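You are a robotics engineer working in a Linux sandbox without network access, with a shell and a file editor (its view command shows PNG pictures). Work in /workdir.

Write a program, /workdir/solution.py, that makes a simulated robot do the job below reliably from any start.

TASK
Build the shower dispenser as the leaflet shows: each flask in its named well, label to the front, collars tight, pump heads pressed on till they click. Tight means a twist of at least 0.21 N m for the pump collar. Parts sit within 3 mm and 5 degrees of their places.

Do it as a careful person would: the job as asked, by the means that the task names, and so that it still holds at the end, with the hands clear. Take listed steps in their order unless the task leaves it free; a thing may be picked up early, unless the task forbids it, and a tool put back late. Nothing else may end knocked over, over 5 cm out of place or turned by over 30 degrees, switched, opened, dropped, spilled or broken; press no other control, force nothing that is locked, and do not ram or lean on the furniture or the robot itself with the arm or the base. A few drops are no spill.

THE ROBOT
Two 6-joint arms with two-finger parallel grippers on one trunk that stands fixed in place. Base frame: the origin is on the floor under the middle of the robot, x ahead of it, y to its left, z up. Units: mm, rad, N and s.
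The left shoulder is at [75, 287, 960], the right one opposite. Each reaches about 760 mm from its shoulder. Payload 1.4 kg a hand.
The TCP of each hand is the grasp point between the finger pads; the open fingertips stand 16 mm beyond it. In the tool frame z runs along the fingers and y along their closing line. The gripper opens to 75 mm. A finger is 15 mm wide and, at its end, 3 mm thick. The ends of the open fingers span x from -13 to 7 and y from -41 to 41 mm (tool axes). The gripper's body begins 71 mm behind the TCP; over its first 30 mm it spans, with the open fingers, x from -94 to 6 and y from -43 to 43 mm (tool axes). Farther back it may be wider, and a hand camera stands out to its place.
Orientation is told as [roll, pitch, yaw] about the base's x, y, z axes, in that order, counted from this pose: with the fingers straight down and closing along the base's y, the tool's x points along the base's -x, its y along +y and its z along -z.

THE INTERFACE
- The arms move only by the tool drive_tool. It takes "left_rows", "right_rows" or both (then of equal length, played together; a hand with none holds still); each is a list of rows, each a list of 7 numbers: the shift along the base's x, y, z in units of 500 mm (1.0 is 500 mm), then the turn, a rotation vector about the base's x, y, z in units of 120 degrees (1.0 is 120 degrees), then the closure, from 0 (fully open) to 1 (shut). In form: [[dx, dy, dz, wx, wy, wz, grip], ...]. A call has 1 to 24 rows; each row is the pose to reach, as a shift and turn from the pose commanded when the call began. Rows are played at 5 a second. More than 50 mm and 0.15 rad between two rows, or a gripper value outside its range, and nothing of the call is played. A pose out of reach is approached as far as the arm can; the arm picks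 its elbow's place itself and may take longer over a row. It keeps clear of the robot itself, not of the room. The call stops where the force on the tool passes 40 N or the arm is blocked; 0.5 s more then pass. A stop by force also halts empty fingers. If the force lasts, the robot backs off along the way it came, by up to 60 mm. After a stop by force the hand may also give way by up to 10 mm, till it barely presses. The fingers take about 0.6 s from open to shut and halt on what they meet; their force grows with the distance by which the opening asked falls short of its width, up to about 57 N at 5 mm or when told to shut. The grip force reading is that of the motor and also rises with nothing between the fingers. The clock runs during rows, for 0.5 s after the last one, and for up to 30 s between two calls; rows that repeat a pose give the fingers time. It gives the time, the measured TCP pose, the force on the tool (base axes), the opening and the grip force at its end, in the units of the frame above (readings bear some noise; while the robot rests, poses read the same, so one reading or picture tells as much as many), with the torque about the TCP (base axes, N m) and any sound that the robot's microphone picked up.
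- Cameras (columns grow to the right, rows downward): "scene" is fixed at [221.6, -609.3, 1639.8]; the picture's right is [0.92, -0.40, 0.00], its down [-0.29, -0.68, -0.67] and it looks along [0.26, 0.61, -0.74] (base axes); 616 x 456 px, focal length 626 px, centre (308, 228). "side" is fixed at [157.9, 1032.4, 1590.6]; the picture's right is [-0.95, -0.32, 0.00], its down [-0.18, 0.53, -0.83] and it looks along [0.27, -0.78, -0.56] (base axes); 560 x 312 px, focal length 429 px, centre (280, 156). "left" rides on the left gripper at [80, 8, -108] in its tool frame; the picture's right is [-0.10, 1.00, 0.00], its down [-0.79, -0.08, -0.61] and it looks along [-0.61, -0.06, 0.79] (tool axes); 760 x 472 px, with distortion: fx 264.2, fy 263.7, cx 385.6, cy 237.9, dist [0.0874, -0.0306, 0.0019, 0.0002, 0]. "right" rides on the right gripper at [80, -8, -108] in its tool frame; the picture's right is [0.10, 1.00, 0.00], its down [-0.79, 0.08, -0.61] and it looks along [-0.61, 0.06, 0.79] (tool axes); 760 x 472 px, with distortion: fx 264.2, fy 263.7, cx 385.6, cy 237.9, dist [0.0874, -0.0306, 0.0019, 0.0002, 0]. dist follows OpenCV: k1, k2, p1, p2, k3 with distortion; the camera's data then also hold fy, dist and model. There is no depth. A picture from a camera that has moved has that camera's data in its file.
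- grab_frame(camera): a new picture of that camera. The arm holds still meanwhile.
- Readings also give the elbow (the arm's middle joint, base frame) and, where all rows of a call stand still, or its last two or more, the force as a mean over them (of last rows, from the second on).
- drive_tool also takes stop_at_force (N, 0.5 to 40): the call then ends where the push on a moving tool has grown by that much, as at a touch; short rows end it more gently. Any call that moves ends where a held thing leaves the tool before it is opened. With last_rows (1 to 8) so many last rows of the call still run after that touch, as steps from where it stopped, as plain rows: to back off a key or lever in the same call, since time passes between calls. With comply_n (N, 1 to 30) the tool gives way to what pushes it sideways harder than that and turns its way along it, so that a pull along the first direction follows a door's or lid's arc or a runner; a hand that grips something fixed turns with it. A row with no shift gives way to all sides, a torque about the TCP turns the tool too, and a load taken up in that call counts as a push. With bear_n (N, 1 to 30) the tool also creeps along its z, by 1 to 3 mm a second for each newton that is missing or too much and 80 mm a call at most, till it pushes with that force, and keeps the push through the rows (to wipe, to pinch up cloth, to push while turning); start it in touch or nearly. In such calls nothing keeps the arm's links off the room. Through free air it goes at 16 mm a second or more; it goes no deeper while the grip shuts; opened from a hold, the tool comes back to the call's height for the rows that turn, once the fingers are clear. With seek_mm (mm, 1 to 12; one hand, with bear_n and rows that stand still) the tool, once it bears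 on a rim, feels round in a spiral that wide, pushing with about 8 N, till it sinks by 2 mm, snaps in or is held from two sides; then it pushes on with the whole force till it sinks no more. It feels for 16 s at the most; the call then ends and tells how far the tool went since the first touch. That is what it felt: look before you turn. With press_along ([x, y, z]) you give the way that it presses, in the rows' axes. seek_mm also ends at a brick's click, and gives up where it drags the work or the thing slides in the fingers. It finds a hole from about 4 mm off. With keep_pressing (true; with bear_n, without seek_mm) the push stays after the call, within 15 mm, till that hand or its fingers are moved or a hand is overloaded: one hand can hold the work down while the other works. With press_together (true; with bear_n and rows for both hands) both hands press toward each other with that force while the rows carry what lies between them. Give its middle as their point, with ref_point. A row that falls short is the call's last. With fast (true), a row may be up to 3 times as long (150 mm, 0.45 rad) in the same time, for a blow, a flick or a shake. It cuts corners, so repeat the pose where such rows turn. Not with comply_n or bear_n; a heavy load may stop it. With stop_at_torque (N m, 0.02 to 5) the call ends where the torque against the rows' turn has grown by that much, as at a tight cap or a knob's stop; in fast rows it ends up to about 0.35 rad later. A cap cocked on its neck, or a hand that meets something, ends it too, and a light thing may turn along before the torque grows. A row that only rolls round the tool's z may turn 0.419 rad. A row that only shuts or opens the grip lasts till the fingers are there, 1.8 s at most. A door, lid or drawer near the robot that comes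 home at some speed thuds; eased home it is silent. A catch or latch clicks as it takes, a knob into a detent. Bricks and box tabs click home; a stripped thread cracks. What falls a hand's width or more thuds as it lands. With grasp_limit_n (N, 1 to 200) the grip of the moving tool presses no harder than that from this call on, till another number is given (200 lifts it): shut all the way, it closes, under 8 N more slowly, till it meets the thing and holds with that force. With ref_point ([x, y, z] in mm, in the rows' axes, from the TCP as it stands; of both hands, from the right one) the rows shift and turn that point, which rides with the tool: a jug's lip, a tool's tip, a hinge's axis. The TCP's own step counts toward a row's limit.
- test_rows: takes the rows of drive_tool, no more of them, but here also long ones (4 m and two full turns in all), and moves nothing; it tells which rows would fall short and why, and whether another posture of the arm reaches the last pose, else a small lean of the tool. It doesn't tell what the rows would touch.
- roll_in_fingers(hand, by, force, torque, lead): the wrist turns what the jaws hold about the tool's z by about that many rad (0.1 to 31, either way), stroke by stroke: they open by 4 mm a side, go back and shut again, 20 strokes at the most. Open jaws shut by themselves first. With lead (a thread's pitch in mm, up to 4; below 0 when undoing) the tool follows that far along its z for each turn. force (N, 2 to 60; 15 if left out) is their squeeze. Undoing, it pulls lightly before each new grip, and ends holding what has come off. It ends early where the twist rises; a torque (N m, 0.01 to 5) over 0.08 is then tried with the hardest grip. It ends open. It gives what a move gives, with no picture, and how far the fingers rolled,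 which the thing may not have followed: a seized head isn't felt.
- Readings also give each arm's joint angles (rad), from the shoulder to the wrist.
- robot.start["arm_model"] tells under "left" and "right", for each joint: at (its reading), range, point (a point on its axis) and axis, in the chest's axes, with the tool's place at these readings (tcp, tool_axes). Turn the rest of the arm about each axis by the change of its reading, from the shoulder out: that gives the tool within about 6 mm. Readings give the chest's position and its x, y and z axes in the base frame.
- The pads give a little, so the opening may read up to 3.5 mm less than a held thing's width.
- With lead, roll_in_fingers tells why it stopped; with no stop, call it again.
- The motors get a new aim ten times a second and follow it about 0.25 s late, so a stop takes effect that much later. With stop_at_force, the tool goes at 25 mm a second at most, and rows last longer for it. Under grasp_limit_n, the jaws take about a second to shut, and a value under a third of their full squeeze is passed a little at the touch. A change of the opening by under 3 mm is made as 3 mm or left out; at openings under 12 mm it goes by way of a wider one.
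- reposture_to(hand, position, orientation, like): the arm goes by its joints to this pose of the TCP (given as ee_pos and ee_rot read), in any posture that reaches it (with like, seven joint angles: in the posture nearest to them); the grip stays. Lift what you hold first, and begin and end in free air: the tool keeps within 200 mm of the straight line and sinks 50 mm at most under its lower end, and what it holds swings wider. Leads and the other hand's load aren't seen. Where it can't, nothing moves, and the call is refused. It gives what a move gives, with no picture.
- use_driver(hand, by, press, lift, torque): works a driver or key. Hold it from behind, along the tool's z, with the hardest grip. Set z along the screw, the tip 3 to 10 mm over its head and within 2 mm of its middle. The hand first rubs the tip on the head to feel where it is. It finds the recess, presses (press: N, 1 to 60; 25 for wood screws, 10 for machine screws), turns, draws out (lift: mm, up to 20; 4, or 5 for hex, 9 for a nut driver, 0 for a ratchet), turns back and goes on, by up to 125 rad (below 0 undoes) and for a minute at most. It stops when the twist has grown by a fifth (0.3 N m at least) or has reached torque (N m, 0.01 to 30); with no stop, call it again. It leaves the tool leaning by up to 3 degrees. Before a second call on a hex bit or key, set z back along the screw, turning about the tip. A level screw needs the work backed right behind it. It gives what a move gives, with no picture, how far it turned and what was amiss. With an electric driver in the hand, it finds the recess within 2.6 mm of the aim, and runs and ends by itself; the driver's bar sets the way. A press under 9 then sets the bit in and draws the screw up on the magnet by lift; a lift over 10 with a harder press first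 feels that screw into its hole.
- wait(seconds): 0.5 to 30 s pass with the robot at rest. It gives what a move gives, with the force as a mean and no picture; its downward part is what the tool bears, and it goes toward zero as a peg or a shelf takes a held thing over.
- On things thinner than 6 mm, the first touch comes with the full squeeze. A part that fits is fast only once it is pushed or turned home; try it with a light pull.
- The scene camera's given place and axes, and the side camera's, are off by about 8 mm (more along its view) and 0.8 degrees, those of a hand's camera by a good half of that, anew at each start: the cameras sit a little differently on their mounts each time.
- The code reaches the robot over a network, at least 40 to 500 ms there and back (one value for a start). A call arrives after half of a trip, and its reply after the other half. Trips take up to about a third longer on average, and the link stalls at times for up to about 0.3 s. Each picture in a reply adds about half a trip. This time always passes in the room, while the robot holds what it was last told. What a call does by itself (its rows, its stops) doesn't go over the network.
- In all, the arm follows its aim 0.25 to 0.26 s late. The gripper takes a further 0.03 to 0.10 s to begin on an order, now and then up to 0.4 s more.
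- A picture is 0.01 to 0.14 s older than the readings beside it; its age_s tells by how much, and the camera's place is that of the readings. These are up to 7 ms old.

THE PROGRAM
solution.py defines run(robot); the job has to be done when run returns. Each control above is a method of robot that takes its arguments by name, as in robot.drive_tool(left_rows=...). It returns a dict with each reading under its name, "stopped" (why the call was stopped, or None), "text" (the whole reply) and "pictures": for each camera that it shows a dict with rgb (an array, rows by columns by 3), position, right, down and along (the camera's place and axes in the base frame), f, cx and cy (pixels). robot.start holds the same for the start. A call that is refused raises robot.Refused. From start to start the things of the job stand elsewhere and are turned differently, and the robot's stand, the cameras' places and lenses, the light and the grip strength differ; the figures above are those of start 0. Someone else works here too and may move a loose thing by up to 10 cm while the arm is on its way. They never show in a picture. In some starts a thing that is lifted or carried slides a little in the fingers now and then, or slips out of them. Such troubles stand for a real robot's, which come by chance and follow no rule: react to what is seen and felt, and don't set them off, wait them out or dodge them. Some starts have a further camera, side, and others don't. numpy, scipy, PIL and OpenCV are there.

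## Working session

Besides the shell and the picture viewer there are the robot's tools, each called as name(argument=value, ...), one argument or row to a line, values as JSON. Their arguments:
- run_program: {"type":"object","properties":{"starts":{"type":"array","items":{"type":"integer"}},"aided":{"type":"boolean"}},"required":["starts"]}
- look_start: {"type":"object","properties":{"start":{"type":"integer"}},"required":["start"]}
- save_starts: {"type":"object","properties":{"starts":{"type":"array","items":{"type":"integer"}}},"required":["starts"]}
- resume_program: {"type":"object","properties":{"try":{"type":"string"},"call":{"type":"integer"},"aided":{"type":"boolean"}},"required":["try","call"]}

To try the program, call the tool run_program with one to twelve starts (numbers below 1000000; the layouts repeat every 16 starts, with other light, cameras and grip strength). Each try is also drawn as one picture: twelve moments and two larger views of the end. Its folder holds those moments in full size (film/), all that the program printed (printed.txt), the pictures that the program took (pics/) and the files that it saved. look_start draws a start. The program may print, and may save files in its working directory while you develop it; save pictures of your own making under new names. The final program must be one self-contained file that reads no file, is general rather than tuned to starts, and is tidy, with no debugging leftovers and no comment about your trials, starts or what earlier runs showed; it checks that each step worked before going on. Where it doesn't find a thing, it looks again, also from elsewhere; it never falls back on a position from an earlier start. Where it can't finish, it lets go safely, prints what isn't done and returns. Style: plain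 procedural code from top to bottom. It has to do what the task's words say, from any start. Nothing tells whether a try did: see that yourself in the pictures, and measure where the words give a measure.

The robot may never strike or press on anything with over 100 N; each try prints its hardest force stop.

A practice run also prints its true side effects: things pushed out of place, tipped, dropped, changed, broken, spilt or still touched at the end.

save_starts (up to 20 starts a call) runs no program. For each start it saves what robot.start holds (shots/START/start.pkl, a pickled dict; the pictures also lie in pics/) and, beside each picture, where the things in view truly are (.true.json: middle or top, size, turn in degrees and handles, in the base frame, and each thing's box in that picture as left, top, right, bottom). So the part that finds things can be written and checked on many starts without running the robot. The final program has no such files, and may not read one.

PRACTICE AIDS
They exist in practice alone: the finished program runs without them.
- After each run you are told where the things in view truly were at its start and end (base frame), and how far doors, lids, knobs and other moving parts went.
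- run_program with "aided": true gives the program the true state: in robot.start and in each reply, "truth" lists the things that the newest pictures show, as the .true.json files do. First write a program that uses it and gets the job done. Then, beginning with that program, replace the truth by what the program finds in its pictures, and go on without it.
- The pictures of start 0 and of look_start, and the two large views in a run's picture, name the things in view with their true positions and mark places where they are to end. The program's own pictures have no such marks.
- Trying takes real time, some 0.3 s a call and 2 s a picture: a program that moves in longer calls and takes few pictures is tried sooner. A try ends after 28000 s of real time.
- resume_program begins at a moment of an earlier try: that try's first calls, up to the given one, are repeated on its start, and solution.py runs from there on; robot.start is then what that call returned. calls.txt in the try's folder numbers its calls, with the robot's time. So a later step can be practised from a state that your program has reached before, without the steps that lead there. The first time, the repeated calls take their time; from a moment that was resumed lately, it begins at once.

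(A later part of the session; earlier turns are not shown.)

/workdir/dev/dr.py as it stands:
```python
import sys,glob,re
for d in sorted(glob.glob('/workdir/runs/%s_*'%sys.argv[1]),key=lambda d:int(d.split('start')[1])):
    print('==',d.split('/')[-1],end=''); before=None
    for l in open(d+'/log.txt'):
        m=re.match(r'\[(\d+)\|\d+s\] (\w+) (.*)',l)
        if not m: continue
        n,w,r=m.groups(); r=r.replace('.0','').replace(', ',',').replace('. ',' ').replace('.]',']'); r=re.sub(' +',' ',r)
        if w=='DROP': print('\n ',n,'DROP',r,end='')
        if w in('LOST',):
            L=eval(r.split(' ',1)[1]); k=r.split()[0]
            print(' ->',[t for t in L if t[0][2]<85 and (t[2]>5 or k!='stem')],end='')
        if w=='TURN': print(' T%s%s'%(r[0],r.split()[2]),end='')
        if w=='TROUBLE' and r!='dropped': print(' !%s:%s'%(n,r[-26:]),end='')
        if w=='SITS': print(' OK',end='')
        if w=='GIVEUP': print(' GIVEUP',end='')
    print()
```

run_program(
  starts=[4,5,6,7,8,9,10,11,12,13,14,15],
  aided=true,
)

```text
start 4: the program ran to its end; ended at 809 s after 285 calls; force stops 0; side effects: dispenser pump1 is still touched; picture: runs/018_start4/film.png
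truly, at the start (base frame, mm): shampoo flask middle [477.0, 276.0, 811.0], turned -88.0 degrees; pump stem middle [474.0, -114.0, 818.0], turned -88.0 degrees; conditioner flask middle [570.0, 333.0, 811.0], turned -88.0 degrees; pump stem middle [542.0, -112.0, 818.0], turned -88.0 degrees; shower gel flask middle [474.0, 386.0, 811.0], turned -88.0 degrees; pump stem middle [610.0, -111.0, 818.0], turned -88.0 degrees; pump collar middle [476.0, -179.0, 763.0], turned -88.0 degrees; pump head middle [492.0, -270.0, 766.0], turned 16.0 degrees; pump collar middle [544.0, -177.0, 763.0], turned -88.0 degrees; pump head middle [549.0, -242.0, 766.0], turned -88.0 degrees; pump collar middle [612.0, -176.0, 763.0], turned -88.0 degrees; pump head middle [646.0, -238.0, 766.0], turned 167.0 degrees; dispenser holder middle [505.0, 77.0, 772.0], turned -88.0 degrees; dispenser kit board middle [547.0, 78.0, 766.0], turned -88.0 degrees
truly, at the end (base frame, mm): shampoo flask middle [505.0, 158.0, 819.0], turned -88.0 degrees; pump stem middle [441.0, 123.0, 782.0], turned 32.0 degrees; conditioner flask middle [506.0, 77.0, 819.0], turned -88.0 degrees; pump stem middle [169.0, 20.0, 102.0], turned -107.0 degrees; shower gel flask middle [510.0, -3.0, 819.0], turned -89.0 degrees; pump stem middle [505.0, 158.0, 847.0], turned -60.0 degrees; pump collar middle [512.0, 42.0, 809.0], turned -1.0 degrees; pump head middle [492.0, -270.0, 766.0], turned 16.0 degrees; pump collar middle [544.0, -177.0, 763.0], turned -88.0 degrees; pump head middle [549.0, -242.0, 766.0], turned -88.0 degrees; pump collar middle [612.0, -176.0, 763.0], turned -88.0 degrees; pump head middle [646.0, -238.0, 766.0], turned 167.0 degrees; dispenser holder middle [505.0, 77.0, 772.0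], turned -88.0 degrees; dispenser kit board middle [547.0, 78.0, 766.0], turned -88.0 degrees
The dispenser is built.

start 5: the program ran to its end; ended at 1115 s after 443 calls; force stops 0; side effects: dispenser collar0 on the floor; picture: runs/018_start5/film.png
truly, at the start (base frame, mm): shampoo flask middle [504.0, 269.0, 811.0], turned -81.0 degrees; pump stem middle [465.0, -118.0, 818.0], turned -96.0 degrees; conditioner flask middle [622.0, 312.0, 811.0], turned -96.0 degrees; pump stem middle [533.0, -125.0, 818.0], turned -96.0 degrees; shower gel flask middle [534.0, 378.0, 811.0], turned -96.0 degrees; pump stem middle [600.0, -133.0, 818.0], turned -96.0 degrees; pump collar middle [458.0, -182.0, 763.0], turned -96.0 degrees; pump head middle [454.0, -247.0, 766.0], turned -96.0 degrees; pump collar middle [525.0, -190.0, 763.0], turned -96.0 degrees; pump head middle [521.0, -255.0, 766.0], turned -96.0 degrees; pump collar middle [593.0, -197.0, 763.0], turned -96.0 degrees; pump head middle [589.0, -262.0, 766.0], turned -96.0 degrees; dispenser holder middle [522.0, 67.0, 772.0], turned -96.0 degrees; dispenser kit board middle [564.0, 62.0, 766.0], turned -96.0 degrees
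truly, at the end (base frame, mm): shampoo flask middle [533.0, 146.0, 819.0], turned -97.0 degrees; pump stem middle [576.0, 23.0, 784.0], turned -78.0 degrees; conditioner flask middle [524.0, 68.0, 819.0], turned -96.0 degrees; pump stem middle [525.0, 69.0, 847.0], turned 94.0 degrees; shower gel flask middle [514.0, -13.0, 819.0], turned -96.0 degrees; pump stem middle [533.0, 146.0, 847.0], turned -80.0 degrees; pump head middle [498.0, -7.0, 892.0], turned -98.0 degrees; pump collar middle [533.0, 146.0, 882.0], turned -82.0 degrees; pump head middle [522.0, -256.0, 766.0], turned -90.0 degrees; pump collar middle [593.0, -197.0, 763.0], turned -96.0 degrees; pump head middle [589.0, -262.0, 766.0], turned -96.0 degrees; dispenser holder middle [522.0, 67.0, 772.0], turned -96.0 degrees
Stopped, as no head can be gripped so that it goes in. Not done: fit the shampoo head; press the shampoo head home.

start 6: the program ran to its end; ended at 586 s after 263 calls; force stops 0; side effects: none; picture: runs/018_start6/film.png
truly, at the start (base frame, mm): shampoo flask middle [504.0, 150.0, 811.0], turned -93.0 degrees; pump stem middle [472.0, -239.0, 818.0], turned -93.0 degrees; conditioner flask middle [602.0, 200.0, 811.0], turned -93.0 degrees; pump stem middle [539.0, -242.0, 818.0], turned -93.0 degrees; shower gel flask middle [510.0, 260.0, 811.0], turned -93.0 degrees; pump stem middle [607.0, -246.0, 818.0], turned -93.0 degrees; pump collar middle [468.0, -304.0, 763.0], turned -93.0 degrees; pump head middle [468.0, -369.0, 766.0], turned -93.0 degrees; pump collar middle [549.0, -305.0, 763.0], turned -28.0 degrees; pump head middle [533.0, -374.0, 766.0], turned 34.0 degrees; pump collar middle [603.0, -295.0, 763.0], turned 7.0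 degrees; pump head middle [604.0, -376.0, 766.0], turned -93.0 degrees; dispenser holder middle [517.0, -51.0, 772.0], turned -93.0 degrees; dispenser kit board middle [559.0, -53.0, 766.0], turned -93.0 degrees
truly, at the end (base frame, mm): shampoo flask middle [523.0, 30.0, 819.0], turned -93.0 degrees; conditioner flask middle [518.0, -51.0, 819.0], turned -93.0 degrees; pump stem middle [581.0, -189.0, 779.0], turned 177.0 degrees; shower gel flask middle [515.0, -132.0, 820.0], turned -93.0 degrees; pump stem middle [523.0, 29.0, 847.0], turned -64.0 degrees; pump collar middle [508.0, -91.0, 864.0], turned -80.0 degrees; pump head middle [468.0, -369.0, 766.0], turned -93.0 degrees; pump collar middle [549.0, -305.0, 763.0], turned -28.0 degrees; pump head middle [533.0, -374.0, 766.0], turned 34.0 degrees; pump collar middle [603.0, -295.0, 763.0], turned 7.0 degrees; pump head middle [604.0, -376.0, 766.0], turned -93.0 degrees; dispenser holder middle [517.0, -51.0, 772.0], turned -93.0 degrees; dispenser kit board middle [559.0, -53.0, 766.0], turned -93.0 degrees
The dispenser is built.

start 7: the program ran to its end; ended at 1488 s after 643 calls; force stops 0; side effects: none; picture: runs/018_start7/film.png
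truly, at the start (base frame, mm): shampoo flask middle [500.0, 154.0, 811.0], turned -94.0 degrees; pump stem middle [463.0, -234.0, 818.0], turned -94.0 degrees; conditioner flask middle [598.0, 203.0, 811.0], turned -94.0 degrees; pump stem middle [531.0, -238.0, 818.0], turned -94.0 degrees; shower gel flask middle [507.0, 264.0, 811.0], turned -94.0 degrees; pump stem middle [599.0, -242.0, 818.0], turned -94.0 degrees; pump collar middle [459.0, -299.0, 763.0], turned -94.0 degrees; pump head middle [461.0, -365.0, 766.0], turned 87.0 degrees; pump collar middle [527.0, -318.0, 763.0], turned -111.0 degrees; pump head middle [526.0, -368.0, 766.0], turned -94.0 degrees; pump collar middle [595.0, -307.0, 763.0], turned -94.0 degrees; pump head middle [594.0, -372.0, 766.0], turned -94.0 degrees; dispenser holder middle [511.0, -47.0, 772.0], turned -94.0 degrees; dispenser kit board middle [552.0, -49.0, 766.0], turned -94.0 degrees
truly, at the end (base frame, mm): shampoo flask middle [518.0, 34.0, 819.0], turned -93.0 degrees; pump stem middle [487.0, -38.0, 867.0], turned 165.0 degrees; conditioner flask middle [512.0, -46.0, 819.0], turned -94.0 degrees; pump stem middle [518.0, 33.0, 847.0], turned -64.0 degrees; shower gel flask middle [507.0, -126.0, 819.0], turned -94.0 degrees; pump stem middle [513.0, -46.0, 847.0], turned -80.0 degrees; pump collar middle [518.0, 34.0, 882.0], turned 122.0 degrees; pump head middle [461.0, -365.0, 766.0], turned 86.0 degrees; pump collar middle [527.0, -318.0, 763.0], turned -108.0 degrees; pump head middle [501.0, -46.0, 912.0], turned -93.0 degrees; pump collar middle [512.0, -46.0, 882.0], turned -81.0 degrees; pump head middle [507.0, 34.0, 913.0], turned -93.0 degrees; dispenser holder middle [511.0, -47.0, 772.0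], turned -94.0 degrees; dispenser kit board middle [552.0, -49.0, 766.0], turned -94.0 degrees
The dispenser is built.

start 8: the program ran to its end; ended at 1116 s after 464 calls; force stops 0; side effects: none; picture: runs/018_start8/film.png
truly, at the start (base frame, mm): shampoo flask middle [466.0, 220.0, 811.0], turned -88.0 degrees; pump stem middle [464.0, -170.0, 818.0], turned -88.0 degrees; conditioner flask middle [560.0, 277.0, 811.0], turned -88.0 degrees; pump stem middle [532.0, -168.0, 818.0], turned -88.0 degrees; shower gel flask middle [444.0, 313.0, 811.0], turned -143.0 degrees; pump stem middle [600.0, -167.0, 818.0], turned -88.0 degrees; pump collar middle [483.0, -234.0, 763.0], turned -116.0 degrees; pump head middle [471.0, -300.0, 766.0], turned -88.0 degrees; pump collar middle [534.0, -233.0, 763.0], turned -88.0 degrees; pump head middle [539.0, -298.0, 766.0], turned -88.0 degrees; pump collar middle [593.0, -216.0, 763.0], turned -160.0 degrees; pump head middle [607.0, -296.0, 766.0], turned -88.0 degrees; dispenser holder middle [495.0, 21.0, 772.0], turned -88.0 degrees; dispenser kit board middle [537.0, 22.0, 766.0], turned -88.0 degrees
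truly, at the end (base frame, mm): shampoo flask middle [495.0, 102.0, 819.0], turned -88.0 degrees; pump stem middle [497.0, 21.0, 847.0], turned -74.0 degrees; conditioner flask middle [497.0, 21.0, 819.0], turned -89.0 degrees; pump stem middle [496.0, 102.0, 847.0], turned 47.0 degrees; shower gel flask middle [498.0, -58.0, 819.0], turned -88.0 degrees; pump stem middle [499.0, -58.0, 847.0], turned -74.0 degrees; pump collar middle [499.0, -230.0, 769.0], turned 87.0 degrees; pump head middle [471.0, -300.0, 766.0], turned -88.0 degrees; pump collar middle [495.0, 102.0, 882.0], turned -69.0 degrees; pump head middle [539.0, -298.0, 766.0], turned -88.0 degrees; pump collar middle [497.0, 21.0, 882.0], turned 167.0 degrees; pump head middle [734.0, -27.0, 754.0], turned -106.0 degrees; dispenser holder middle [495.0, 21.0, 772.0], turned -88.0 degrees
Stopped, as no head can be gripped so that it goes in. Not done: fit the shampoo head; fit the conditioner head; press the shampoo head home; press the conditioner head home.

start 9: the program ran to its end; ended at 1897 s after 726 calls; force stops 0; side effects: none; picture: runs/018_start9/film.png
truly, at the start (base frame, mm): shampoo flask middle [485.0, 227.0, 811.0], turned -90.0 degrees; pump stem middle [469.0, -163.0, 818.0], turned -90.0 degrees; conditioner flask middle [580.0, 282.0, 811.0], turned -90.0 degrees; pump stem middle [537.0, -163.0, 818.0], turned -90.0 degrees; shower gel flask middle [491.0, 322.0, 811.0], turned 131.0 degrees; pump stem middle [605.0, -164.0, 818.0], turned -90.0 degrees; pump collar middle [468.0, -228.0, 763.0], turned -90.0 degrees; pump head middle [465.0, -304.0, 766.0], turned 173.0 degrees; pump collar middle [536.0, -228.0, 763.0], turned -90.0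 degrees; pump head middle [539.0, -293.0, 766.0], turned -90.0 degrees; pump collar middle [611.0, -244.0, 763.0], turned -119.0 degrees; pump head middle [607.0, -294.0, 766.0], turned -90.0 degrees; dispenser holder middle [506.0, 27.0, 772.0], turned -90.0 degrees; dispenser kit board middle [548.0, 27.0, 766.0], turned -90.0 degrees
truly, at the end (base frame, mm): shampoo flask middle [509.0, 108.0, 819.0], turned -91.0 degrees; pump stem middle [460.0, -396.0, 749.0], turned -64.0 degrees; conditioner flask middle [509.0, 28.0, 819.0], turned -90.0 degrees; pump stem middle [441.0, -24.0, 778.0], turned -108.0 degrees; shower gel flask middle [507.0, -53.0, 819.0], turned -90.0 degrees; pump stem middle [508.0, 108.0, 847.0], turned -60.0 degrees; pump collar middle [509.0, 108.0, 882.0], turned 100.0 degrees; pump head middle [410.0, -270.0, 754.0], turned 19.0 degrees; pump collar middle [537.0, -228.0, 763.0], turned -91.0 degrees; pump head middle [553.0, -281.0, 766.0], turned 169.0 degrees; pump collar middle [611.0, -244.0, 763.0], turned -119.0 degrees; pump head middle [496.0, 108.0, 911.0], turned -91.0 degrees; dispenser holder middle [506.0, 27.0, 772.0], turned -90.0 degrees
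The dispenser is built.

start 10: the program ran to its end; ended at 1391 s after 726 calls; force stops 0; side effects: none; picture: runs/018_start10/film.png
truly, at the start (base frame, mm): shampoo flask middle [472.0, 254.0, 811.0], turned -88.0 degrees; pump stem middle [474.0, -136.0, 818.0], turned -88.0 degrees; conditioner flask middle [565.0, 312.0, 811.0], turned -88.0 degrees; pump stem middle [542.0, -134.0, 818.0], turned -88.0 degrees; shower gel flask middle [474.0, 380.0, 811.0], turned 67.0 degrees; pump stem middle [610.0, -131.0, 818.0], turned -88.0 degrees; pump collar middle [476.0, -201.0, 763.0], turned -88.0 degrees; pump head middle [482.0, -266.0, 766.0], turned -88.0 degrees; pump collar middle [533.0, -190.0, 763.0], turned -68.0 degrees; pump head middle [550.0, -264.0, 766.0], turned -88.0 degrees; pump collar middle [629.0, -199.0, 763.0], turned -95.0 degrees; pump head middle [618.0, -261.0, 766.0], turned -88.0 degrees; dispenser holder middle [503.0, 55.0, 772.0], turned -88.0 degrees; dispenser kit board middle [545.0, 56.0, 766.0], turned -88.0 degrees
truly, at the end (base frame, mm): shampoo flask middle [501.0, 136.0, 819.0], turned -88.0 degrees; pump stem middle [502.0, 136.0, 847.0], turned 124.0 degrees; conditioner flask middle [504.0, 54.0, 819.0], turned -88.0 degrees; pump stem middle [509.0, -25.0, 847.0], turned -74.0 degrees; shower gel flask middle [508.0, -25.0, 819.0], turned -88.0 degrees; pump stem middle [504.0, 54.0, 847.0], turned -77.0 degrees; pump collar middle [501.0, 136.0, 882.0], turned 159.0 degrees; pump head middle [492.0, 53.0, 912.0], turned -86.0 degrees; pump collar middle [504.0, 54.0, 882.0], turned -88.0 degrees; pump head middle [490.0, 135.0, 912.0], turned -88.0 degrees; pump collar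 middle [508.0, -25.0, 882.0], turned -65.0 degrees; pump head middle [497.0, -26.0, 911.0], turned -88.0 degrees; dispenser holder middle [503.0, 55.0, 772.0], turned -88.0 degrees; dispenser kit board middle [545.0, 56.0, 766.0], turned -88.0 degrees
The dispenser is built.

start 11: the program ran to its end; ended at 1321 s after 488 calls; force stops 0; side effects: dispenser pump1 on the floor; picture: runs/018_start11/film.png
truly, at the start (base frame, mm): shampoo flask middle [509.0, 276.0, 811.0], turned -96.0 degrees; pump stem middle [458.0, -111.0, 818.0], turned -96.0 degrees; conditioner flask middle [609.0, 322.0, 811.0], turned -96.0 degrees; pump stem middle [526.0, -117.0, 818.0], turned -96.0 degrees; shower gel flask middle [520.0, 386.0, 811.0], turned -96.0 degrees; pump stem middle [593.0, -124.0, 818.0], turned -96.0 degrees; pump collar middle [452.0, -175.0, 763.0], turned -96.0 degrees; pump head middle [449.0, -240.0, 766.0], turned -96.0 degrees; pump collar middle [519.0, -182.0, 763.0], turned -96.0 degrees; pump head middle [514.0, -256.0, 766.0], turned -163.0 degrees; pump collar middle [579.0, -173.0, 763.0], turned -133.0 degrees; pump head middle [584.0, -254.0, 766.0], turned -96.0 degrees; dispenser holder middle [512.0, 75.0, 772.0], turned -96.0 degrees; dispenser kit board middle [554.0, 71.0, 766.0], turned -96.0 degrees
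truly, at the end (base frame, mm): shampoo flask middle [521.0, 154.0, 819.0], turned -95.0 degrees; conditioner flask middle [513.0, 75.0, 819.0], turned -96.0 degrees; pump stem middle [449.0, 487.0, 9.0], turned -142.0 degrees; shower gel flask middle [506.0, -4.0, 819.0], turned -95.0 degrees; pump stem middle [522.0, 154.0, 847.0], turned -85.0 degrees; pump collar middle [521.0, 154.0, 882.0], turned -65.0 degrees; pump head middle [137.0, -127.0, 55.0], turned 70.0 degrees; pump collar middle [519.0, -182.0, 763.0], turned -96.0 degrees; pump head middle [514.0, -256.0, 766.0], turned -162.0 degrees; pump collar middle [579.0, -173.0, 763.0], turned -133.0 degrees; pump head middle [584.0, -254.0, 766.0], turned -96.0 degrees; dispenser holder middle [512.0, 75.0, 772.0], turned -96.0 degrees; dispenser kit board middle [554.0, 71.0, 766.0], turned -96.0 degrees
Stopped, as a head is nowhere to be seen. Not done: fit the shampoo head; press the shampoo head home.

start 12: the program ran to its end; ended at 1586 s after 712 calls; force stops 0; side effects: dispenser pump0 on the floor; picture: runs/018_start12/film.png
truly, at the start (base frame, mm): shampoo flask middle [468.0, 253.0, 811.0], turned -87.0 degrees; pump stem middle [476.0, -137.0, 818.0], turned -87.0 degrees; conditioner flask middle [560.0, 313.0, 811.0], turned -87.0 degrees; pump stem middle [544.0, -133.0, 818.0], turned -87.0 degrees; shower gel flask middle [462.0, 363.0, 811.0], turned -87.0 degrees; pump stem middle [612.0, -130.0, 818.0], turned -87.0 degrees; pump collar middle [480.0, -202.0, 763.0], turned -87.0 degrees; pump head middle [494.0, -266.0, 766.0], turned 22.0 degrees; pump collar middle [548.0, -198.0, 763.0], turned -87.0 degrees; pump head middle [554.0,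 -263.0, 766.0], turned -87.0 degrees; pump collar middle [615.0, -195.0, 763.0], turned -87.0 degrees; pump head middle [622.0, -259.0, 766.0], turned -87.0 degrees; dispenser holder middle [502.0, 55.0, 772.0], turned -87.0 degrees; dispenser kit board middle [544.0, 57.0, 766.0], turned -87.0 degrees
truly, at the end (base frame, mm): shampoo flask middle [500.0, 136.0, 819.0], turned -87.0 degrees; pump stem middle [213.0, 68.0, 52.0], turned -89.0 degrees; conditioner flask middle [505.0, 55.0, 819.0], turned -87.0 degrees; pump stem middle [500.0, 136.0, 847.0], turned -54.0 degrees; shower gel flask middle [507.0, -26.0, 819.0], turned -87.0 degrees; pump stem middle [504.0, 55.0, 847.0], turned -74.0 degrees; pump collar middle [505.0, 55.0, 882.0], turned -132.0 degrees; pump head middle [492.0, -265.0, 766.0], turned 20.0 degrees; pump collar middle [500.0, 136.0, 882.0], turned -89.0 degrees; pump head middle [493.0, 54.0, 911.0], turned -86.0 degrees; pump collar middle [639.0, -214.0, 763.0], turned -87.0 degrees; pump head middle [488.0, 135.0, 912.0], turned -87.0 degrees; dispenser holder middle [502.0, 55.0, 772.0], turned -87.0 degrees
The dispenser is built.

start 13: the program ran to its end; ended at 1239 s after 561 calls; force stops 0; side effects: none; picture: runs/018_start13/film.png
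truly, at the start (base frame, mm): shampoo flask middle [489.0, 176.0, 811.0], turned 96.0 degrees; pump stem middle [443.0, -192.0, 818.0], turned -96.0 degrees; conditioner flask middle [596.0, 239.0, 811.0], turned -96.0 degrees; pump stem middle [510.0, -199.0, 818.0], turned -96.0 degrees; shower gel flask middle [507.0, 304.0, 811.0], turned -96.0 degrees; pump stem middle [578.0, -206.0, 818.0], turned -96.0 degrees; pump collar middle [451.0, -272.0, 763.0], turned 105.0 degrees; pump head middle [433.0, -322.0, 766.0], turned -96.0 degrees; pump collar middle [504.0, -264.0, 763.0], turned -96.0 degrees; pump head middle [500.0, -329.0, 766.0], turned -96.0 degrees; pump collar middle [571.0, -271.0, 763.0], turned -96.0 degrees; pump head middle [571.0, -346.0, 766.0], turned -160.0 degrees; dispenser holder middle [498.0, -7.0, 772.0], turned -96.0 degrees; dispenser kit board middle [540.0, -11.0, 766.0], turned -96.0 degrees
truly, at the end (base frame, mm): shampoo flask middle [509.0, 73.0, 819.0], turned -96.0 degrees; pump stem middle [492.0, -86.0, 847.0], turned -79.0 degrees; conditioner flask middle [500.0, -6.0, 819.0], turned -95.0 degrees; pump stem middle [500.0, -6.0, 847.0], turned -66.0 degrees; shower gel flask middle [491.0, -85.0, 819.0], turned -96.0 degrees; pump stem middle [509.0, 73.0, 847.0], turned 22.0 degrees; pump collar middle [491.0, -85.0, 882.0], turned 75.0 degrees; pump head middle [457.0, -155.0, 767.0], turned 43.0 degrees; pump collar middle [509.0, 73.0, 882.0], turned -81.0 degrees; pump head middle [500.0, -329.0, 766.0], turned -96.0 degrees; pump collar middle [500.0, -6.0, 882.0], turned -80.0 degrees; pump head middle [571.0, -346.0, 766.0], turned -160.0 degrees; dispenser holder middle [498.0, -7.0, 772.0],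 turned -96.0 degrees; dispenser kit board middle [540.0, -11.0, 766.0], turned -96.0 degrees
Stopped, as a head is nowhere to be seen. Not done: fit the shampoo head; fit the conditioner head; fit the shower gel head; press the shampoo head home; press the conditioner head home; press the shower gel head home.

start 14: the program ran to its end; ended at 1474 s after 675 calls; force stops 0; side effects: none; picture: runs/018_start14/film.png
truly, at the start (base frame, mm): shampoo flask middle [496.0, 231.0, 811.0], turned 168.0 degrees; pump stem middle [456.0, -151.0, 818.0], turned -97.0 degrees; conditioner flask middle [633.0, 263.0, 811.0], turned 138.0 degrees; pump stem middle [523.0, -159.0, 818.0], turned -97.0 degrees; shower gel flask middle [521.0, 351.0, 811.0], turned -166.0 degrees; pump stem middle [591.0, -167.0, 818.0], turned -97.0 degrees; pump collar middle [466.0, -228.0, 763.0], turned 95.0 degrees; pump head middle [444.0, -280.0, 766.0], turned -97.0 degrees; pump collar middle [516.0, -223.0, 763.0], turned -97.0 degrees; pump head middle [511.0, -288.0, 766.0], turned -97.0 degrees; pump collar middle [583.0, -231.0, 763.0], turned -97.0 degrees; pump head middle [579.0, -296.0, 766.0], turned -97.0 degrees; dispenser holder middle [514.0, 34.0, 772.0], turned -97.0 degrees; dispenser kit board middle [556.0, 29.0, 766.0], turned -97.0 degrees
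truly, at the end (base frame, mm): shampoo flask middle [526.0, 113.0, 819.0], turned -97.0 degrees; pump stem middle [525.0, 113.0, 847.0], turned 64.0 degrees; conditioner flask middle [515.0, 33.0, 819.0], turned -97.0 degrees; pump stem middle [506.0, -45.0, 847.0], turned -97.0 degrees; shower gel flask middle [506.0, -45.0, 819.0], turned -97.0 degrees; pump stem middle [516.0, 32.0, 847.0], turned -68.0 degrees; pump collar middle [497.0, -121.0, 792.0], turned -120.0 degrees; pump head middle [514.0, 114.0, 911.0], turned -96.0 degrees; pump collar middle [515.0, -123.0, 763.0], turned 75.0 degrees; pump head middle [511.0, -288.0, 766.0], turned -97.0 degrees; pump collar middle [526.0, 113.0, 882.0], turned -127.0 degrees; pump head middle [579.0, -296.0, 766.0], turned -97.0 degrees; dispenser holder middle [514.0, 34.0, 772.0], turned -97.0 degrees
The dispenser is built.

start 15: the program ran to its end; ended at 684 s after 283 calls; force stops 0; side effects: none; picture: runs/018_start15/film.png
truly, at the start (base frame, mm): shampoo flask middle [442.0, 286.0, 811.0], turned -85.0 degrees; pump stem middle [465.0, -104.0, 818.0], turned -85.0 degrees; conditioner flask middle [531.0, 349.0, 811.0], turned -85.0 degrees; pump stem middle [533.0, -97.0, 818.0], turned -85.0 degrees; shower gel flask middle [444.0, 388.0, 811.0], turned -108.0 degrees; pump stem middle [601.0, -91.0, 818.0], turned -85.0 degrees; pump collar middle [471.0, -168.0, 763.0], turned -85.0 degrees; pump head middle [481.0, -233.0, 766.0], turned -85.0 degrees; pump collar middle [539.0, -162.0, 763.0], turned -85.0 degrees; pump head middle [548.0, -226.0, 766.0], turned -85.0 degrees; pump collar middle [622.0, -168.0, 763.0], turned -50.0 degrees; pump head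 middle [616.0, -220.0, 766.0], turned -85.0 degrees; dispenser holder middle [483.0, 89.0, 772.0], turned -85.0 degrees; dispenser kit board middle [525.0, 93.0, 766.0], turned -85.0 degrees
truly, at the end (base frame, mm): shampoo flask middle [478.0, 169.0, 819.0], turned -84.0 degrees; pump stem middle [491.0, -328.0, 753.0], turned 130.0 degrees; conditioner flask middle [484.0, 90.0, 819.0], turned -85.0 degrees; pump stem middle [537.0, -72.0, 761.0], turned -53.0 degrees; shower gel flask middle [492.0, 10.0, 819.0], turned -85.0 degrees; pump stem middle [478.0, 170.0, 847.0], turned -55.0 degrees; pump collar middle [180.0, -88.0, 57.0], turned 130.0 degrees; pump head middle [481.0, -233.0, 766.0], turned -85.0 degrees; pump collar middle [539.0, -162.0, 763.0], turned -85.0 degrees; pump head middle [548.0, -226.0, 766.0], turned -85.0 degrees; pump collar middle [622.0, -168.0, 763.0], turned -50.0 degrees; pump head middle [616.0, -220.0, 766.0], turned -85.0 degrees; dispenser holder middle [483.0, 89.0, 772.0], turned -85.0 degrees; dispenser kit board middle [525.0, 93.0, 766.0], turned -85.0 degrees
The dispenser is built.
```

```bash
cd /workdir && ls dev dev/src && wc -l dev/src/*.py && ls runs | tail -30
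```

```text
dev:
base0.py
build.py
data.py
dr.py
e1.py
e2.py
ed.py
kin.py
kin0.py
lg
lib.py
mock.py
mont.py
seg
show.py
src
src_old1
src_old2
src_old3
src_old4
src_old5
st.py
t1.py
t10.py
t11.py
t12.py
t13.py
t14.py
t15.py
t16.py
t17.py
t18.py
t19.py
t2.py
t20.py
t21.py
t21b.py
t3.py
t4.py
t5.py
t6.py
t7.py
t8.py
t9.py
t_board.py
t_c.py
t_cramp.py
t_dim.py
t_g.py
t_hand.py
t_lag.py
t_lift.py
t_m.py
t_off.py
t_ready.py
t_spout.py
t_tow.py
t_turn.py
t_why.py
tm.py
vis0.py
vis1.py
x1.py
x2.py
x3.py
x4.py
x5.py
x_drop.py

dev/src:
10_shapes.py
15_dev.py
20_arm.py
30_see.py
40_move.py
50_find.py
60_handle.py
70_screw.py
90_run.py
  211 dev/src/10_shapes.py
   58 dev/src/15_dev.py
  179 dev/src/20_arm.py
  317 dev/src/30_see.py
  258 dev/src/40_move.py
  240 dev/src/50_find.py
  396 dev/src/60_handle.py
  120 dev/src/70_screw.py
  124 dev/src/90_run.py
 1903 total
016_start3
016_start4
016_start5
016_start6
016_start7
016_start8
017_start0
017_start1
017_start10
017_start11
017_start2
017_start3
017_start4
017_start5
017_start6
017_start7
017_start8
017_start9
018_start10
018_start11
018_start12
018_start13
018_start14
018_start15
018_start4
018_start5
018_start6
018_start7
018_start8
018_start9
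```

```bash
cd /workdir && python dev/dr.py 018 2>&1 | cut -c1-220 | head -150
```

```text
== 018_start4 OK OK OK
  104 DROP stem 10 15 [-49 40 260] !105:slipped out of the fingers -> [([-104.4, 48.7, 30], 120, 51)] !157:stem is nowhere to be seen GIVEUP
  168 DROP stem 10 15 [-41 43 260] !169:slipped out of the fingers -> [([-104.4, 48.7, 30], 120, 51), ([-379.8, -44.8, -650], -19, 30)] !221:stem is nowhere to be seen GIVEUP OK
  260 DROP collar 10 15 [-47 43 198] !261:slipped out of the fingers -> [([-36.2, -34.8, 57], 87, 89), ([-11.9, -254.7, 11], 0, 0), ([56.1, -256.1, 11], 0, 0)] !281:gripped so that it goes in GIVEUP
== 018_start5 OK OK OK
  99 DROP stem 9 15 [-56 8 262] !100:slipped out of the fingers -> [([-0.8, -40.3, 41], 7, 127)] !152:stem is nowhere to be seen GIVEUP
  163 DROP stem 2 15 [ -17 -192 279] !164:slipped out of the fingers -> [([-0.8, -40.3, 41], 7, 127), ([-31.4, -274.8, 21], 83, 106)] Tr1 !219:e is now the measured one) -> [([-0.8, -40.3, 41], 7, 127), ([-55.8, -454.3, 
  308 DROP collar 10 17 [-53 16 214] !309:slipped out of the fingers -> [([861.1, 360, -741], -126, 0), ([-12.4, -254.7, 11], 0, 0), ([55.9, -254.5, 11], 0, 0)] !329:gripped so that it goes in GIVEUP OK
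  373 DROP head 6 17 [ -56 -155 173] !374:slipped out of the fingers -> [([-68.3, -201.2, 54], -2, 0), ([-8.5, -320.6, 14], 6, 0), ([58.7, -319.6, 14], 0, 0)]
  403 DROP head 7 14 [-50 -16 208] !404:slipped out of the fingers -> [([-8.5, -320.6, 14], 6, 0), ([58.7, -319.6, 14], 0, 0)] !440:gripped so that it goes in GIVEUP
== 018_start6 OK OK OK
  107 DROP stem 6 15 [-70 -92 273] !108:slipped out of the fingers -> [([-18.8, -137.2, 9], 24, 84)] !128:gripped so that it goes in GIVEUP
  138 DROP stem 7 15 [-29 -60 266] !139:slipped out of the fingers -> [([-12.4, -164.9, 9], -177, 84), ([29.1, -134.7, 27], -89, 112)] !159:gripped so that it goes in GIVEUP OK
  206 DROP collar 10 15 [-47 44 199] !207:slipped out of the fingers -> [([3.2, -252.2, 11], 65, 0), ([56.6, -239.4, 11], 100, 0)] !259:llar is nowhere to be seen GIVEUP
== 018_start7 OK OK OK
  106 DROP stem 2 15 [ -83 -191 280] !107:slipped out of the fingers -> []
  128 DROP stem 10 15 [-48 43 261] !129:slipped out of the fingers -> [] !181:stem is nowhere to be seen GIVEUP OK OK
  244 DROP collar 6 17 [ -65 -104 177] !245:slipped out of the fingers -> [([8, -156.8, 17], 59, 89), ([-6.2, -270.1, 11], -17, 0), ([60.9, -254.4, 11], 0, 0)] Trc Tr1
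  330 DROP collar 10 28 [ -58 -225 134] !331:slipped out of the fingers -> [([-43.7, -249.7, 17], 114, 90), ([-6.2, -270.1, 11], -17, 0), ([60.9, -254.4, 11], 0, 0)] OK OK
  399 DROP head 10 17 [-18 -12 202] !400:slipped out of the fingers -> [([-68.7, -321.6, 14], -180, 0), ([-3.7, -320, 14], 0, 0), ([78.9, 3.5, 9], 151, 74)] Tr2 Tr1
  477 DROP head 4 22 [ -49 -369 123] !478:slipped out of the fingers -> [([-68.7, -321.6, 14], -180, 0), ([-3.7, -320, 14], 0, 0), ([-87.1, -431.1, -3], 40, 74)] Tr2 Tr1
  544 DROP head 5 22 [ -49 -332 131] !545:slipped out of the fingers -> [([-68.7, -321.6, 14], -180, 0), ([-3.7, -320, 14], 0, 0), ([39.3, -461.4, -3], 19, 74)] Tr1 OK OK
== 018_start8 OK OK OK
  108 DROP stem 2 15 [ -14 -191 280] !109:slipped out of the fingers -> []
  130 DROP stem 2 15 [ -16 -191 281] !131:slipped out of the fingers -> [([-75.6, -159.5, 9], 0, 84)] OK OK OK
  257 DROP collar 3 17 [ -66 -255 207] !258:slipped out of the fingers -> [([-36.9, -225.8, 17], 172, 90), ([-11.9, -254.7, 11], 0, 0), ([47.7, -239.8, 11], -72, 0)] Trc !283:r is not where it was seen Trc !303:r is not 
  367 DROP collar 4 17 [ -17 -223 204] !368:slipped out of the fingers -> [([-46.8, -250.5, 16], 43, 90), ([-3.9, -256, 11], -10, 0), ([47.7, -239.8, 11], -72, 0)] OK OK
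  440 DROP head 10 18 [ -8 -50 203] !441:slipped out of the fingers -> [([-77.2, -319.5, 14], 0, 0), ([-9.2, -319.9, 14], 0, 0), ([195.2, -55.8, 2], -18, 180)] !461:gripped so that it goes in GIVEUP
== 018_start9 OK OK Tl1 Tl1 OK
  156 DROP stem 5 15 [ -75 -124 277] !157:slipped out of the fingers -> [([-125, -253, 2], 39, 93)] Tr1 !235:stem is nowhere to be seen GIVEUP
  246 DROP stem 9 15 [-36 9 264] !247:slipped out of the fingers -> [([-53, -458, -3], 61, 85), ([-106, -51, 26], -19, 124)] !299:stem is nowhere to be seen GIVEUP OK
  337 DROP collar 4 15 [ -71 -159 156] !338:slipped out of the fingers -> [([-23, -223, 11], -4, 180), ([-12, -255, 11], 0, 0), ([63, -271, 11], -29, 0)] Tr2 Tr1 Tr1
  441 DROP collar 9 30 [ -56 -289 134] !442:slipped out of the fingers -> [([-30, -338, 11], 36, 180), ([-11, -255, 11], -1, 0), ([63, -271, 11], -29, 0)] Tr1 OK !517:e is now the measured one) -> [([-138, -297, 2], 109,
  541 DROP head 9 17 [-10 -43 175] !542:slipped out of the fingers -> [([-138, -297, 2], 109, 180), ([5, -308, 14], -101, 0), ([29, -107, 14], -35, 180)] Tr4 Tr3 Tr1
  637 DROP head 8 21 [ -50 -223 149] !638:slipped out of the fingers -> [([-138, -297, 2], 109, 180), ([5, -308, 14], -101, 0), ([-57, -274, 14], -40, 0)]
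  659 DROP head 8 17 [-43 -86 182] !660:slipped out of the fingers -> [([-138, -297, 2], 109, 180), ([5, -308, 14], -101, 0), ([26, -145, 9], 99, 74)] Tr1 OK
== 018_start10 OK OK Tl1 OK
  133 DROP stem 4 15 [ -81 -159 279] !134:slipped out of the fingers -> [([-192, -168.4, -3], 6, 84)] Tr1
  193 DROP stem 7 28 [ -66 -333 130] !194:slipped out of the fingers -> [([-23.6, -331.4, 23], 55, 111)] Tr1 OK OK OK
  347 DROP collar 2 17 [ -85 -254 206] !348:slipped out of the fingers -> [([-75.9, -254.5, 11], 0, 0), ([-20.6, -245.4, 11], 20, 0), ([75, -257.8, 11], -7, 0)]
  369 DROP collar 6 17 [ -72 -157 200] !370:slipped out of the fingers -> [([-54.7, -277.3, 17], -64, 90), ([-20.6, -245.4, 11], 20, 0), ([75, -257.8, 11], -7, 0)] OK OK OK
  513 DROP head 5 19 [ -5 -257 206] !514:slipped out of the fingers -> [([-74.2, -319.6, 14], 0, 0), ([4.3, -220.3, 9], 19, 74), ([61.9, -319.4, 14], 0, 0)] Tr1 !532:d is not where it was seen Tr1
  572 DROP head 2 22 [ -51 -463 157] !573:slipped out of the fingers -> [([-74.2, -319.6, 14], 0, 0), ([-56.3, -465.3, 2], 30, 0), ([61.9, -319.4, 14], 0, 0)] !588:d is not where it was seen
  609 DROP head 9 22 [ -49 -224 192] !610:slipped out of the fingers -> [([-74.2, -319.6, 14], 0, 0), ([-57.8, -281.2, 14], 21, 0), ([61.9, -319.4, 14], 0, 0)] OK OK OK
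== 018_start11 OK OK OK
  103 DROP stem 10 15 [-51 42 260] !104:slipped out of the fingers -> [([-370.1, -8.7, -697], -93, 85)] !156:stem is nowhere to be seen GIVEUP
  168 DROP stem 10 15 [-44 42 257] !169:slipped out of the fingers -> [([19.9, 336.9, -743], -4, 84)] !221:stem is nowhere to be seen GIVEUP OK
  260 DROP collar 6 15 [-66 -90 170] !261:slipped out of the fingers -> [([-34.7, -157.5, 17], -119, 90), ([-8.4, -255.3, 11], 0, 0), ([50.4, -240.1, 11], -37, 0)] Trc Tr1
  337 DROP collar 6 27 [ -51 -315 113] !338:slipped out of the fingers -> [([-87.3, -422.4, 5], 105, 90), ([-8.4, -255.3, 11], 0, 0), ([50.4, -240.1, 11], -37, 0)] OK
  387 DROP head 5 17 [ -59 -187 159] !388:slipped out of the fingers -> [([-69.7, -236.6, 14], 1, 0), ([-5.6, -329.4, 14], -66, 0), ([63.8, -320.1, 14], 0, 0)]
  410 DROP head 2 16 [ -64 -237 160] !411:slipped out of the fingers -> [([-66.8, -235.3, 14], 2, 0), ([-5.6, -329.4, 14], -66, 0), ([63.8, -320.1, 14], 0, 0)]
  432 DROP head 9 16 [-49 -17 189] !433:slipped out of the fingers -> [([-394, -240.5, -697], 166, 74), ([-5.6, -329.4, 14], -66, 0), ([63.8, -320.1, 14], 0, 0)] !485:head is nowhere to be seen GIVEUP
== 018_start12 OK OK OK
  111 DROP stem 6 15 [-70 -91 270] !112:slipped out of the fingers -> [([-109.3, -137.5, 3], -26, 95)]
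  142 DROP stem 7 25 [-125 -62 192] !143:slipped out of the fingers -> [([-330, 28.3, -700], -2, 79)] !195:stem is nowhere to be seen GIVEUP OK OK
  264 DROP collar 6 16 [-29 -92 183] !265:slipped out of the fingers -> [([-77.5, -255.3, 11], 0, 0), ([-18.4, -141.2, 11], 33, 0), ([57.7, -255.4, 11], 0, 0)] Tr1
  307 DROP collar 6 22 [ -51 -290 142] !308:slipped out of the fingers -> [([-77.5, -255.3, 11], 0, 0), ([-41.1, -402.4, -1], -142, 180), ([57.7, -255.4, 11], 0, 0)] Tr1 OK OK
  407 DROP head 8 17 [ 2 -77 183] !408:slipped out of the fingers -> [([-67.8, -319.9, 14], 103, 0), ([-6.8, -320.1, 14], 0, 0), ([72.6, -105.9, 14], 14, 180)] Tr4 Tr3 Tr2 Tr1
  535 DROP head 4 21 [ -50 -357 124] !536:slipped out of the fingers -> [([-67.8, -319.9, 14], 103, 0), ([-6.8, -320.1, 14], 0, 0), ([-53.4, -406.8, 2], -55, 0)]
  557 DROP head 6 20 [ -48 -250 145] !558:slipped out of the fingers -> [([-68.8, -318.8, 14], 107, 0), ([-4.1, -326.2, 14], 35, 0), ([-16.8, -281.5, 14], 107, 180)] Tr3 Tr2 Tr1 OK OK
== 018_start13 OK OK Tl1 OK
  135 DROP stem 4 14 [ 24 -101 248] !136:slipped out of the fingers -> [([31.3, -97.3, 9], -50, 84)] Trc !166:m is not where it was seen Tr1
  222 DROP stem 3 27 [ -50 -510 186] !223:slipped out of the fingers -> [([-47.2, -431.3, -3], -65, 84)] OK OK OK
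  337 DROP collar 2 17 [ -15 -255 207] !338:slipped out of the fingers -> [([-61.2, -268.9, 11], -159, 0), ([-8.7, -252.3, 11], 0, 0), ([58, -255.3, 11], 0, 0)]
  360 DROP collar 4 17 [ -16 -219 207] !361:slipped out of the fingers -> [([-61.2, -268.9, 11], -159, 0), ([-6.9, -250.1, 11], 0, 0), ([58, -255.3, 11], 0, 0)] OK OK OK
  460 DROP head 6 18 [ -59 -190 187] !461:slipped out of the fingers -> [([-69.5, -237.6, 14], 1, 0), ([-6.5, -320.4, 14], 0, 0), ([65.8, -329.9, 14], -64, 0)]
  483 DROP head 3 17 [ -64 -239 205] !484:slipped out of the fingers -> [([-66.7, -236.3, 14], 1, 0), ([-6.5, -320.4, 14], 0, 0), ([65.8, -329.9, 14], -64, 0)]
  505 DROP head 8 17 [-51 -80 209] !506:slipped out of the fingers -> [([-67.5, -151.9, 15], 139, 131), ([-6.5, -320.4, 14], 0, 0), ([65.8, -329.9, 14], -64, 0)] !558:head is nowhere to be seen GIVEUP
== 018_start14 OK OK Tl1 Tl1 Tl1 OK
  188 DROP stem 8 15 [-61 -25 269] !189:slipped out of the fingers -> [([-67.3, -42.5, 46], 10, 79)] Trc !219:m is not where it was seen
  256 DROP stem 7 24 [-96 49 130] !257:slipped out of the fingers -> [([-110.4, 4.6, 5], -156, 78)] Tr1 OK OK OK
  401 DROP collar 7 17 [ -28 -124 207] !402:slipped out of the fingers -> [([-58, -266.1, 11], -168, 0), ([-22.2, -155.9, 11], 172, 180), ([58.5, -254.8, 11], 0, 0)] !422:gripped so that it goes in GIVEUP
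  432 DROP collar 9 17 [-50 -64 200] !433:slipped out of the fingers -> [([-39.3, -156, 40], -25, 132), ([-22.2, -155.9, 11], 172, 180), ([58.5, -254.8, 11], 0, 0)] !485:llar is nowhere to be seen GIVEUP OK
  521 DROP head 7 19 [ -62 -188 208] !522:slipped out of the fingers -> [([-79, -226.3, 11], -4, 46), ([-6, -320.1, 14], 0, 0), ([62.4, -319.8, 14], 0, 0)] Tr1
  563 DROP head 7 23 [ -53 -236 153] !564:slipped out of the fingers -> [([-61.2, -264.4, 9], -43, 74), ([-6, -320.1, 14], 0, 0), ([62.4, -319.8, 14], 0, 0)] Tr2 Tr1
  631 DROP head 7 23 [ -49 -235 153] !632:slipped out of the fingers -> [([-56.9, -283, 14], -19, 0), ([-6, -320.1, 14], 0, 0), ([62.4, -319.8, 14], 0, 0)] OK
== 018_start15 OK OK OK
  106 DROP stem 6 15 [-68 -93 272] !107:slipped out of the fingers -> [([-12, -148.5, 9], 57, 84)] !127:gripped so that it goes in GIVEUP
  137 DROP stem 7 15 [-32 -58 268] !138:slipped out of the fingers -> [([-10.3, -151.7, 9], 168, 85), ([-1.4, -165.5, 10], 22, 87)] !158:gripped so that it goes in GIVEUP OK
  200 DROP collar 8 15 [-57 -26 186] !201:slipped out of the fingers -> [([-359.5, -150.2, -695], -145, 0), ([-8.3, -255.2, 11], 0, 0), ([73.9, -268.5, 11], 35, 0)] Trc !279:llar is nowhere to be seen GIVEUP
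```

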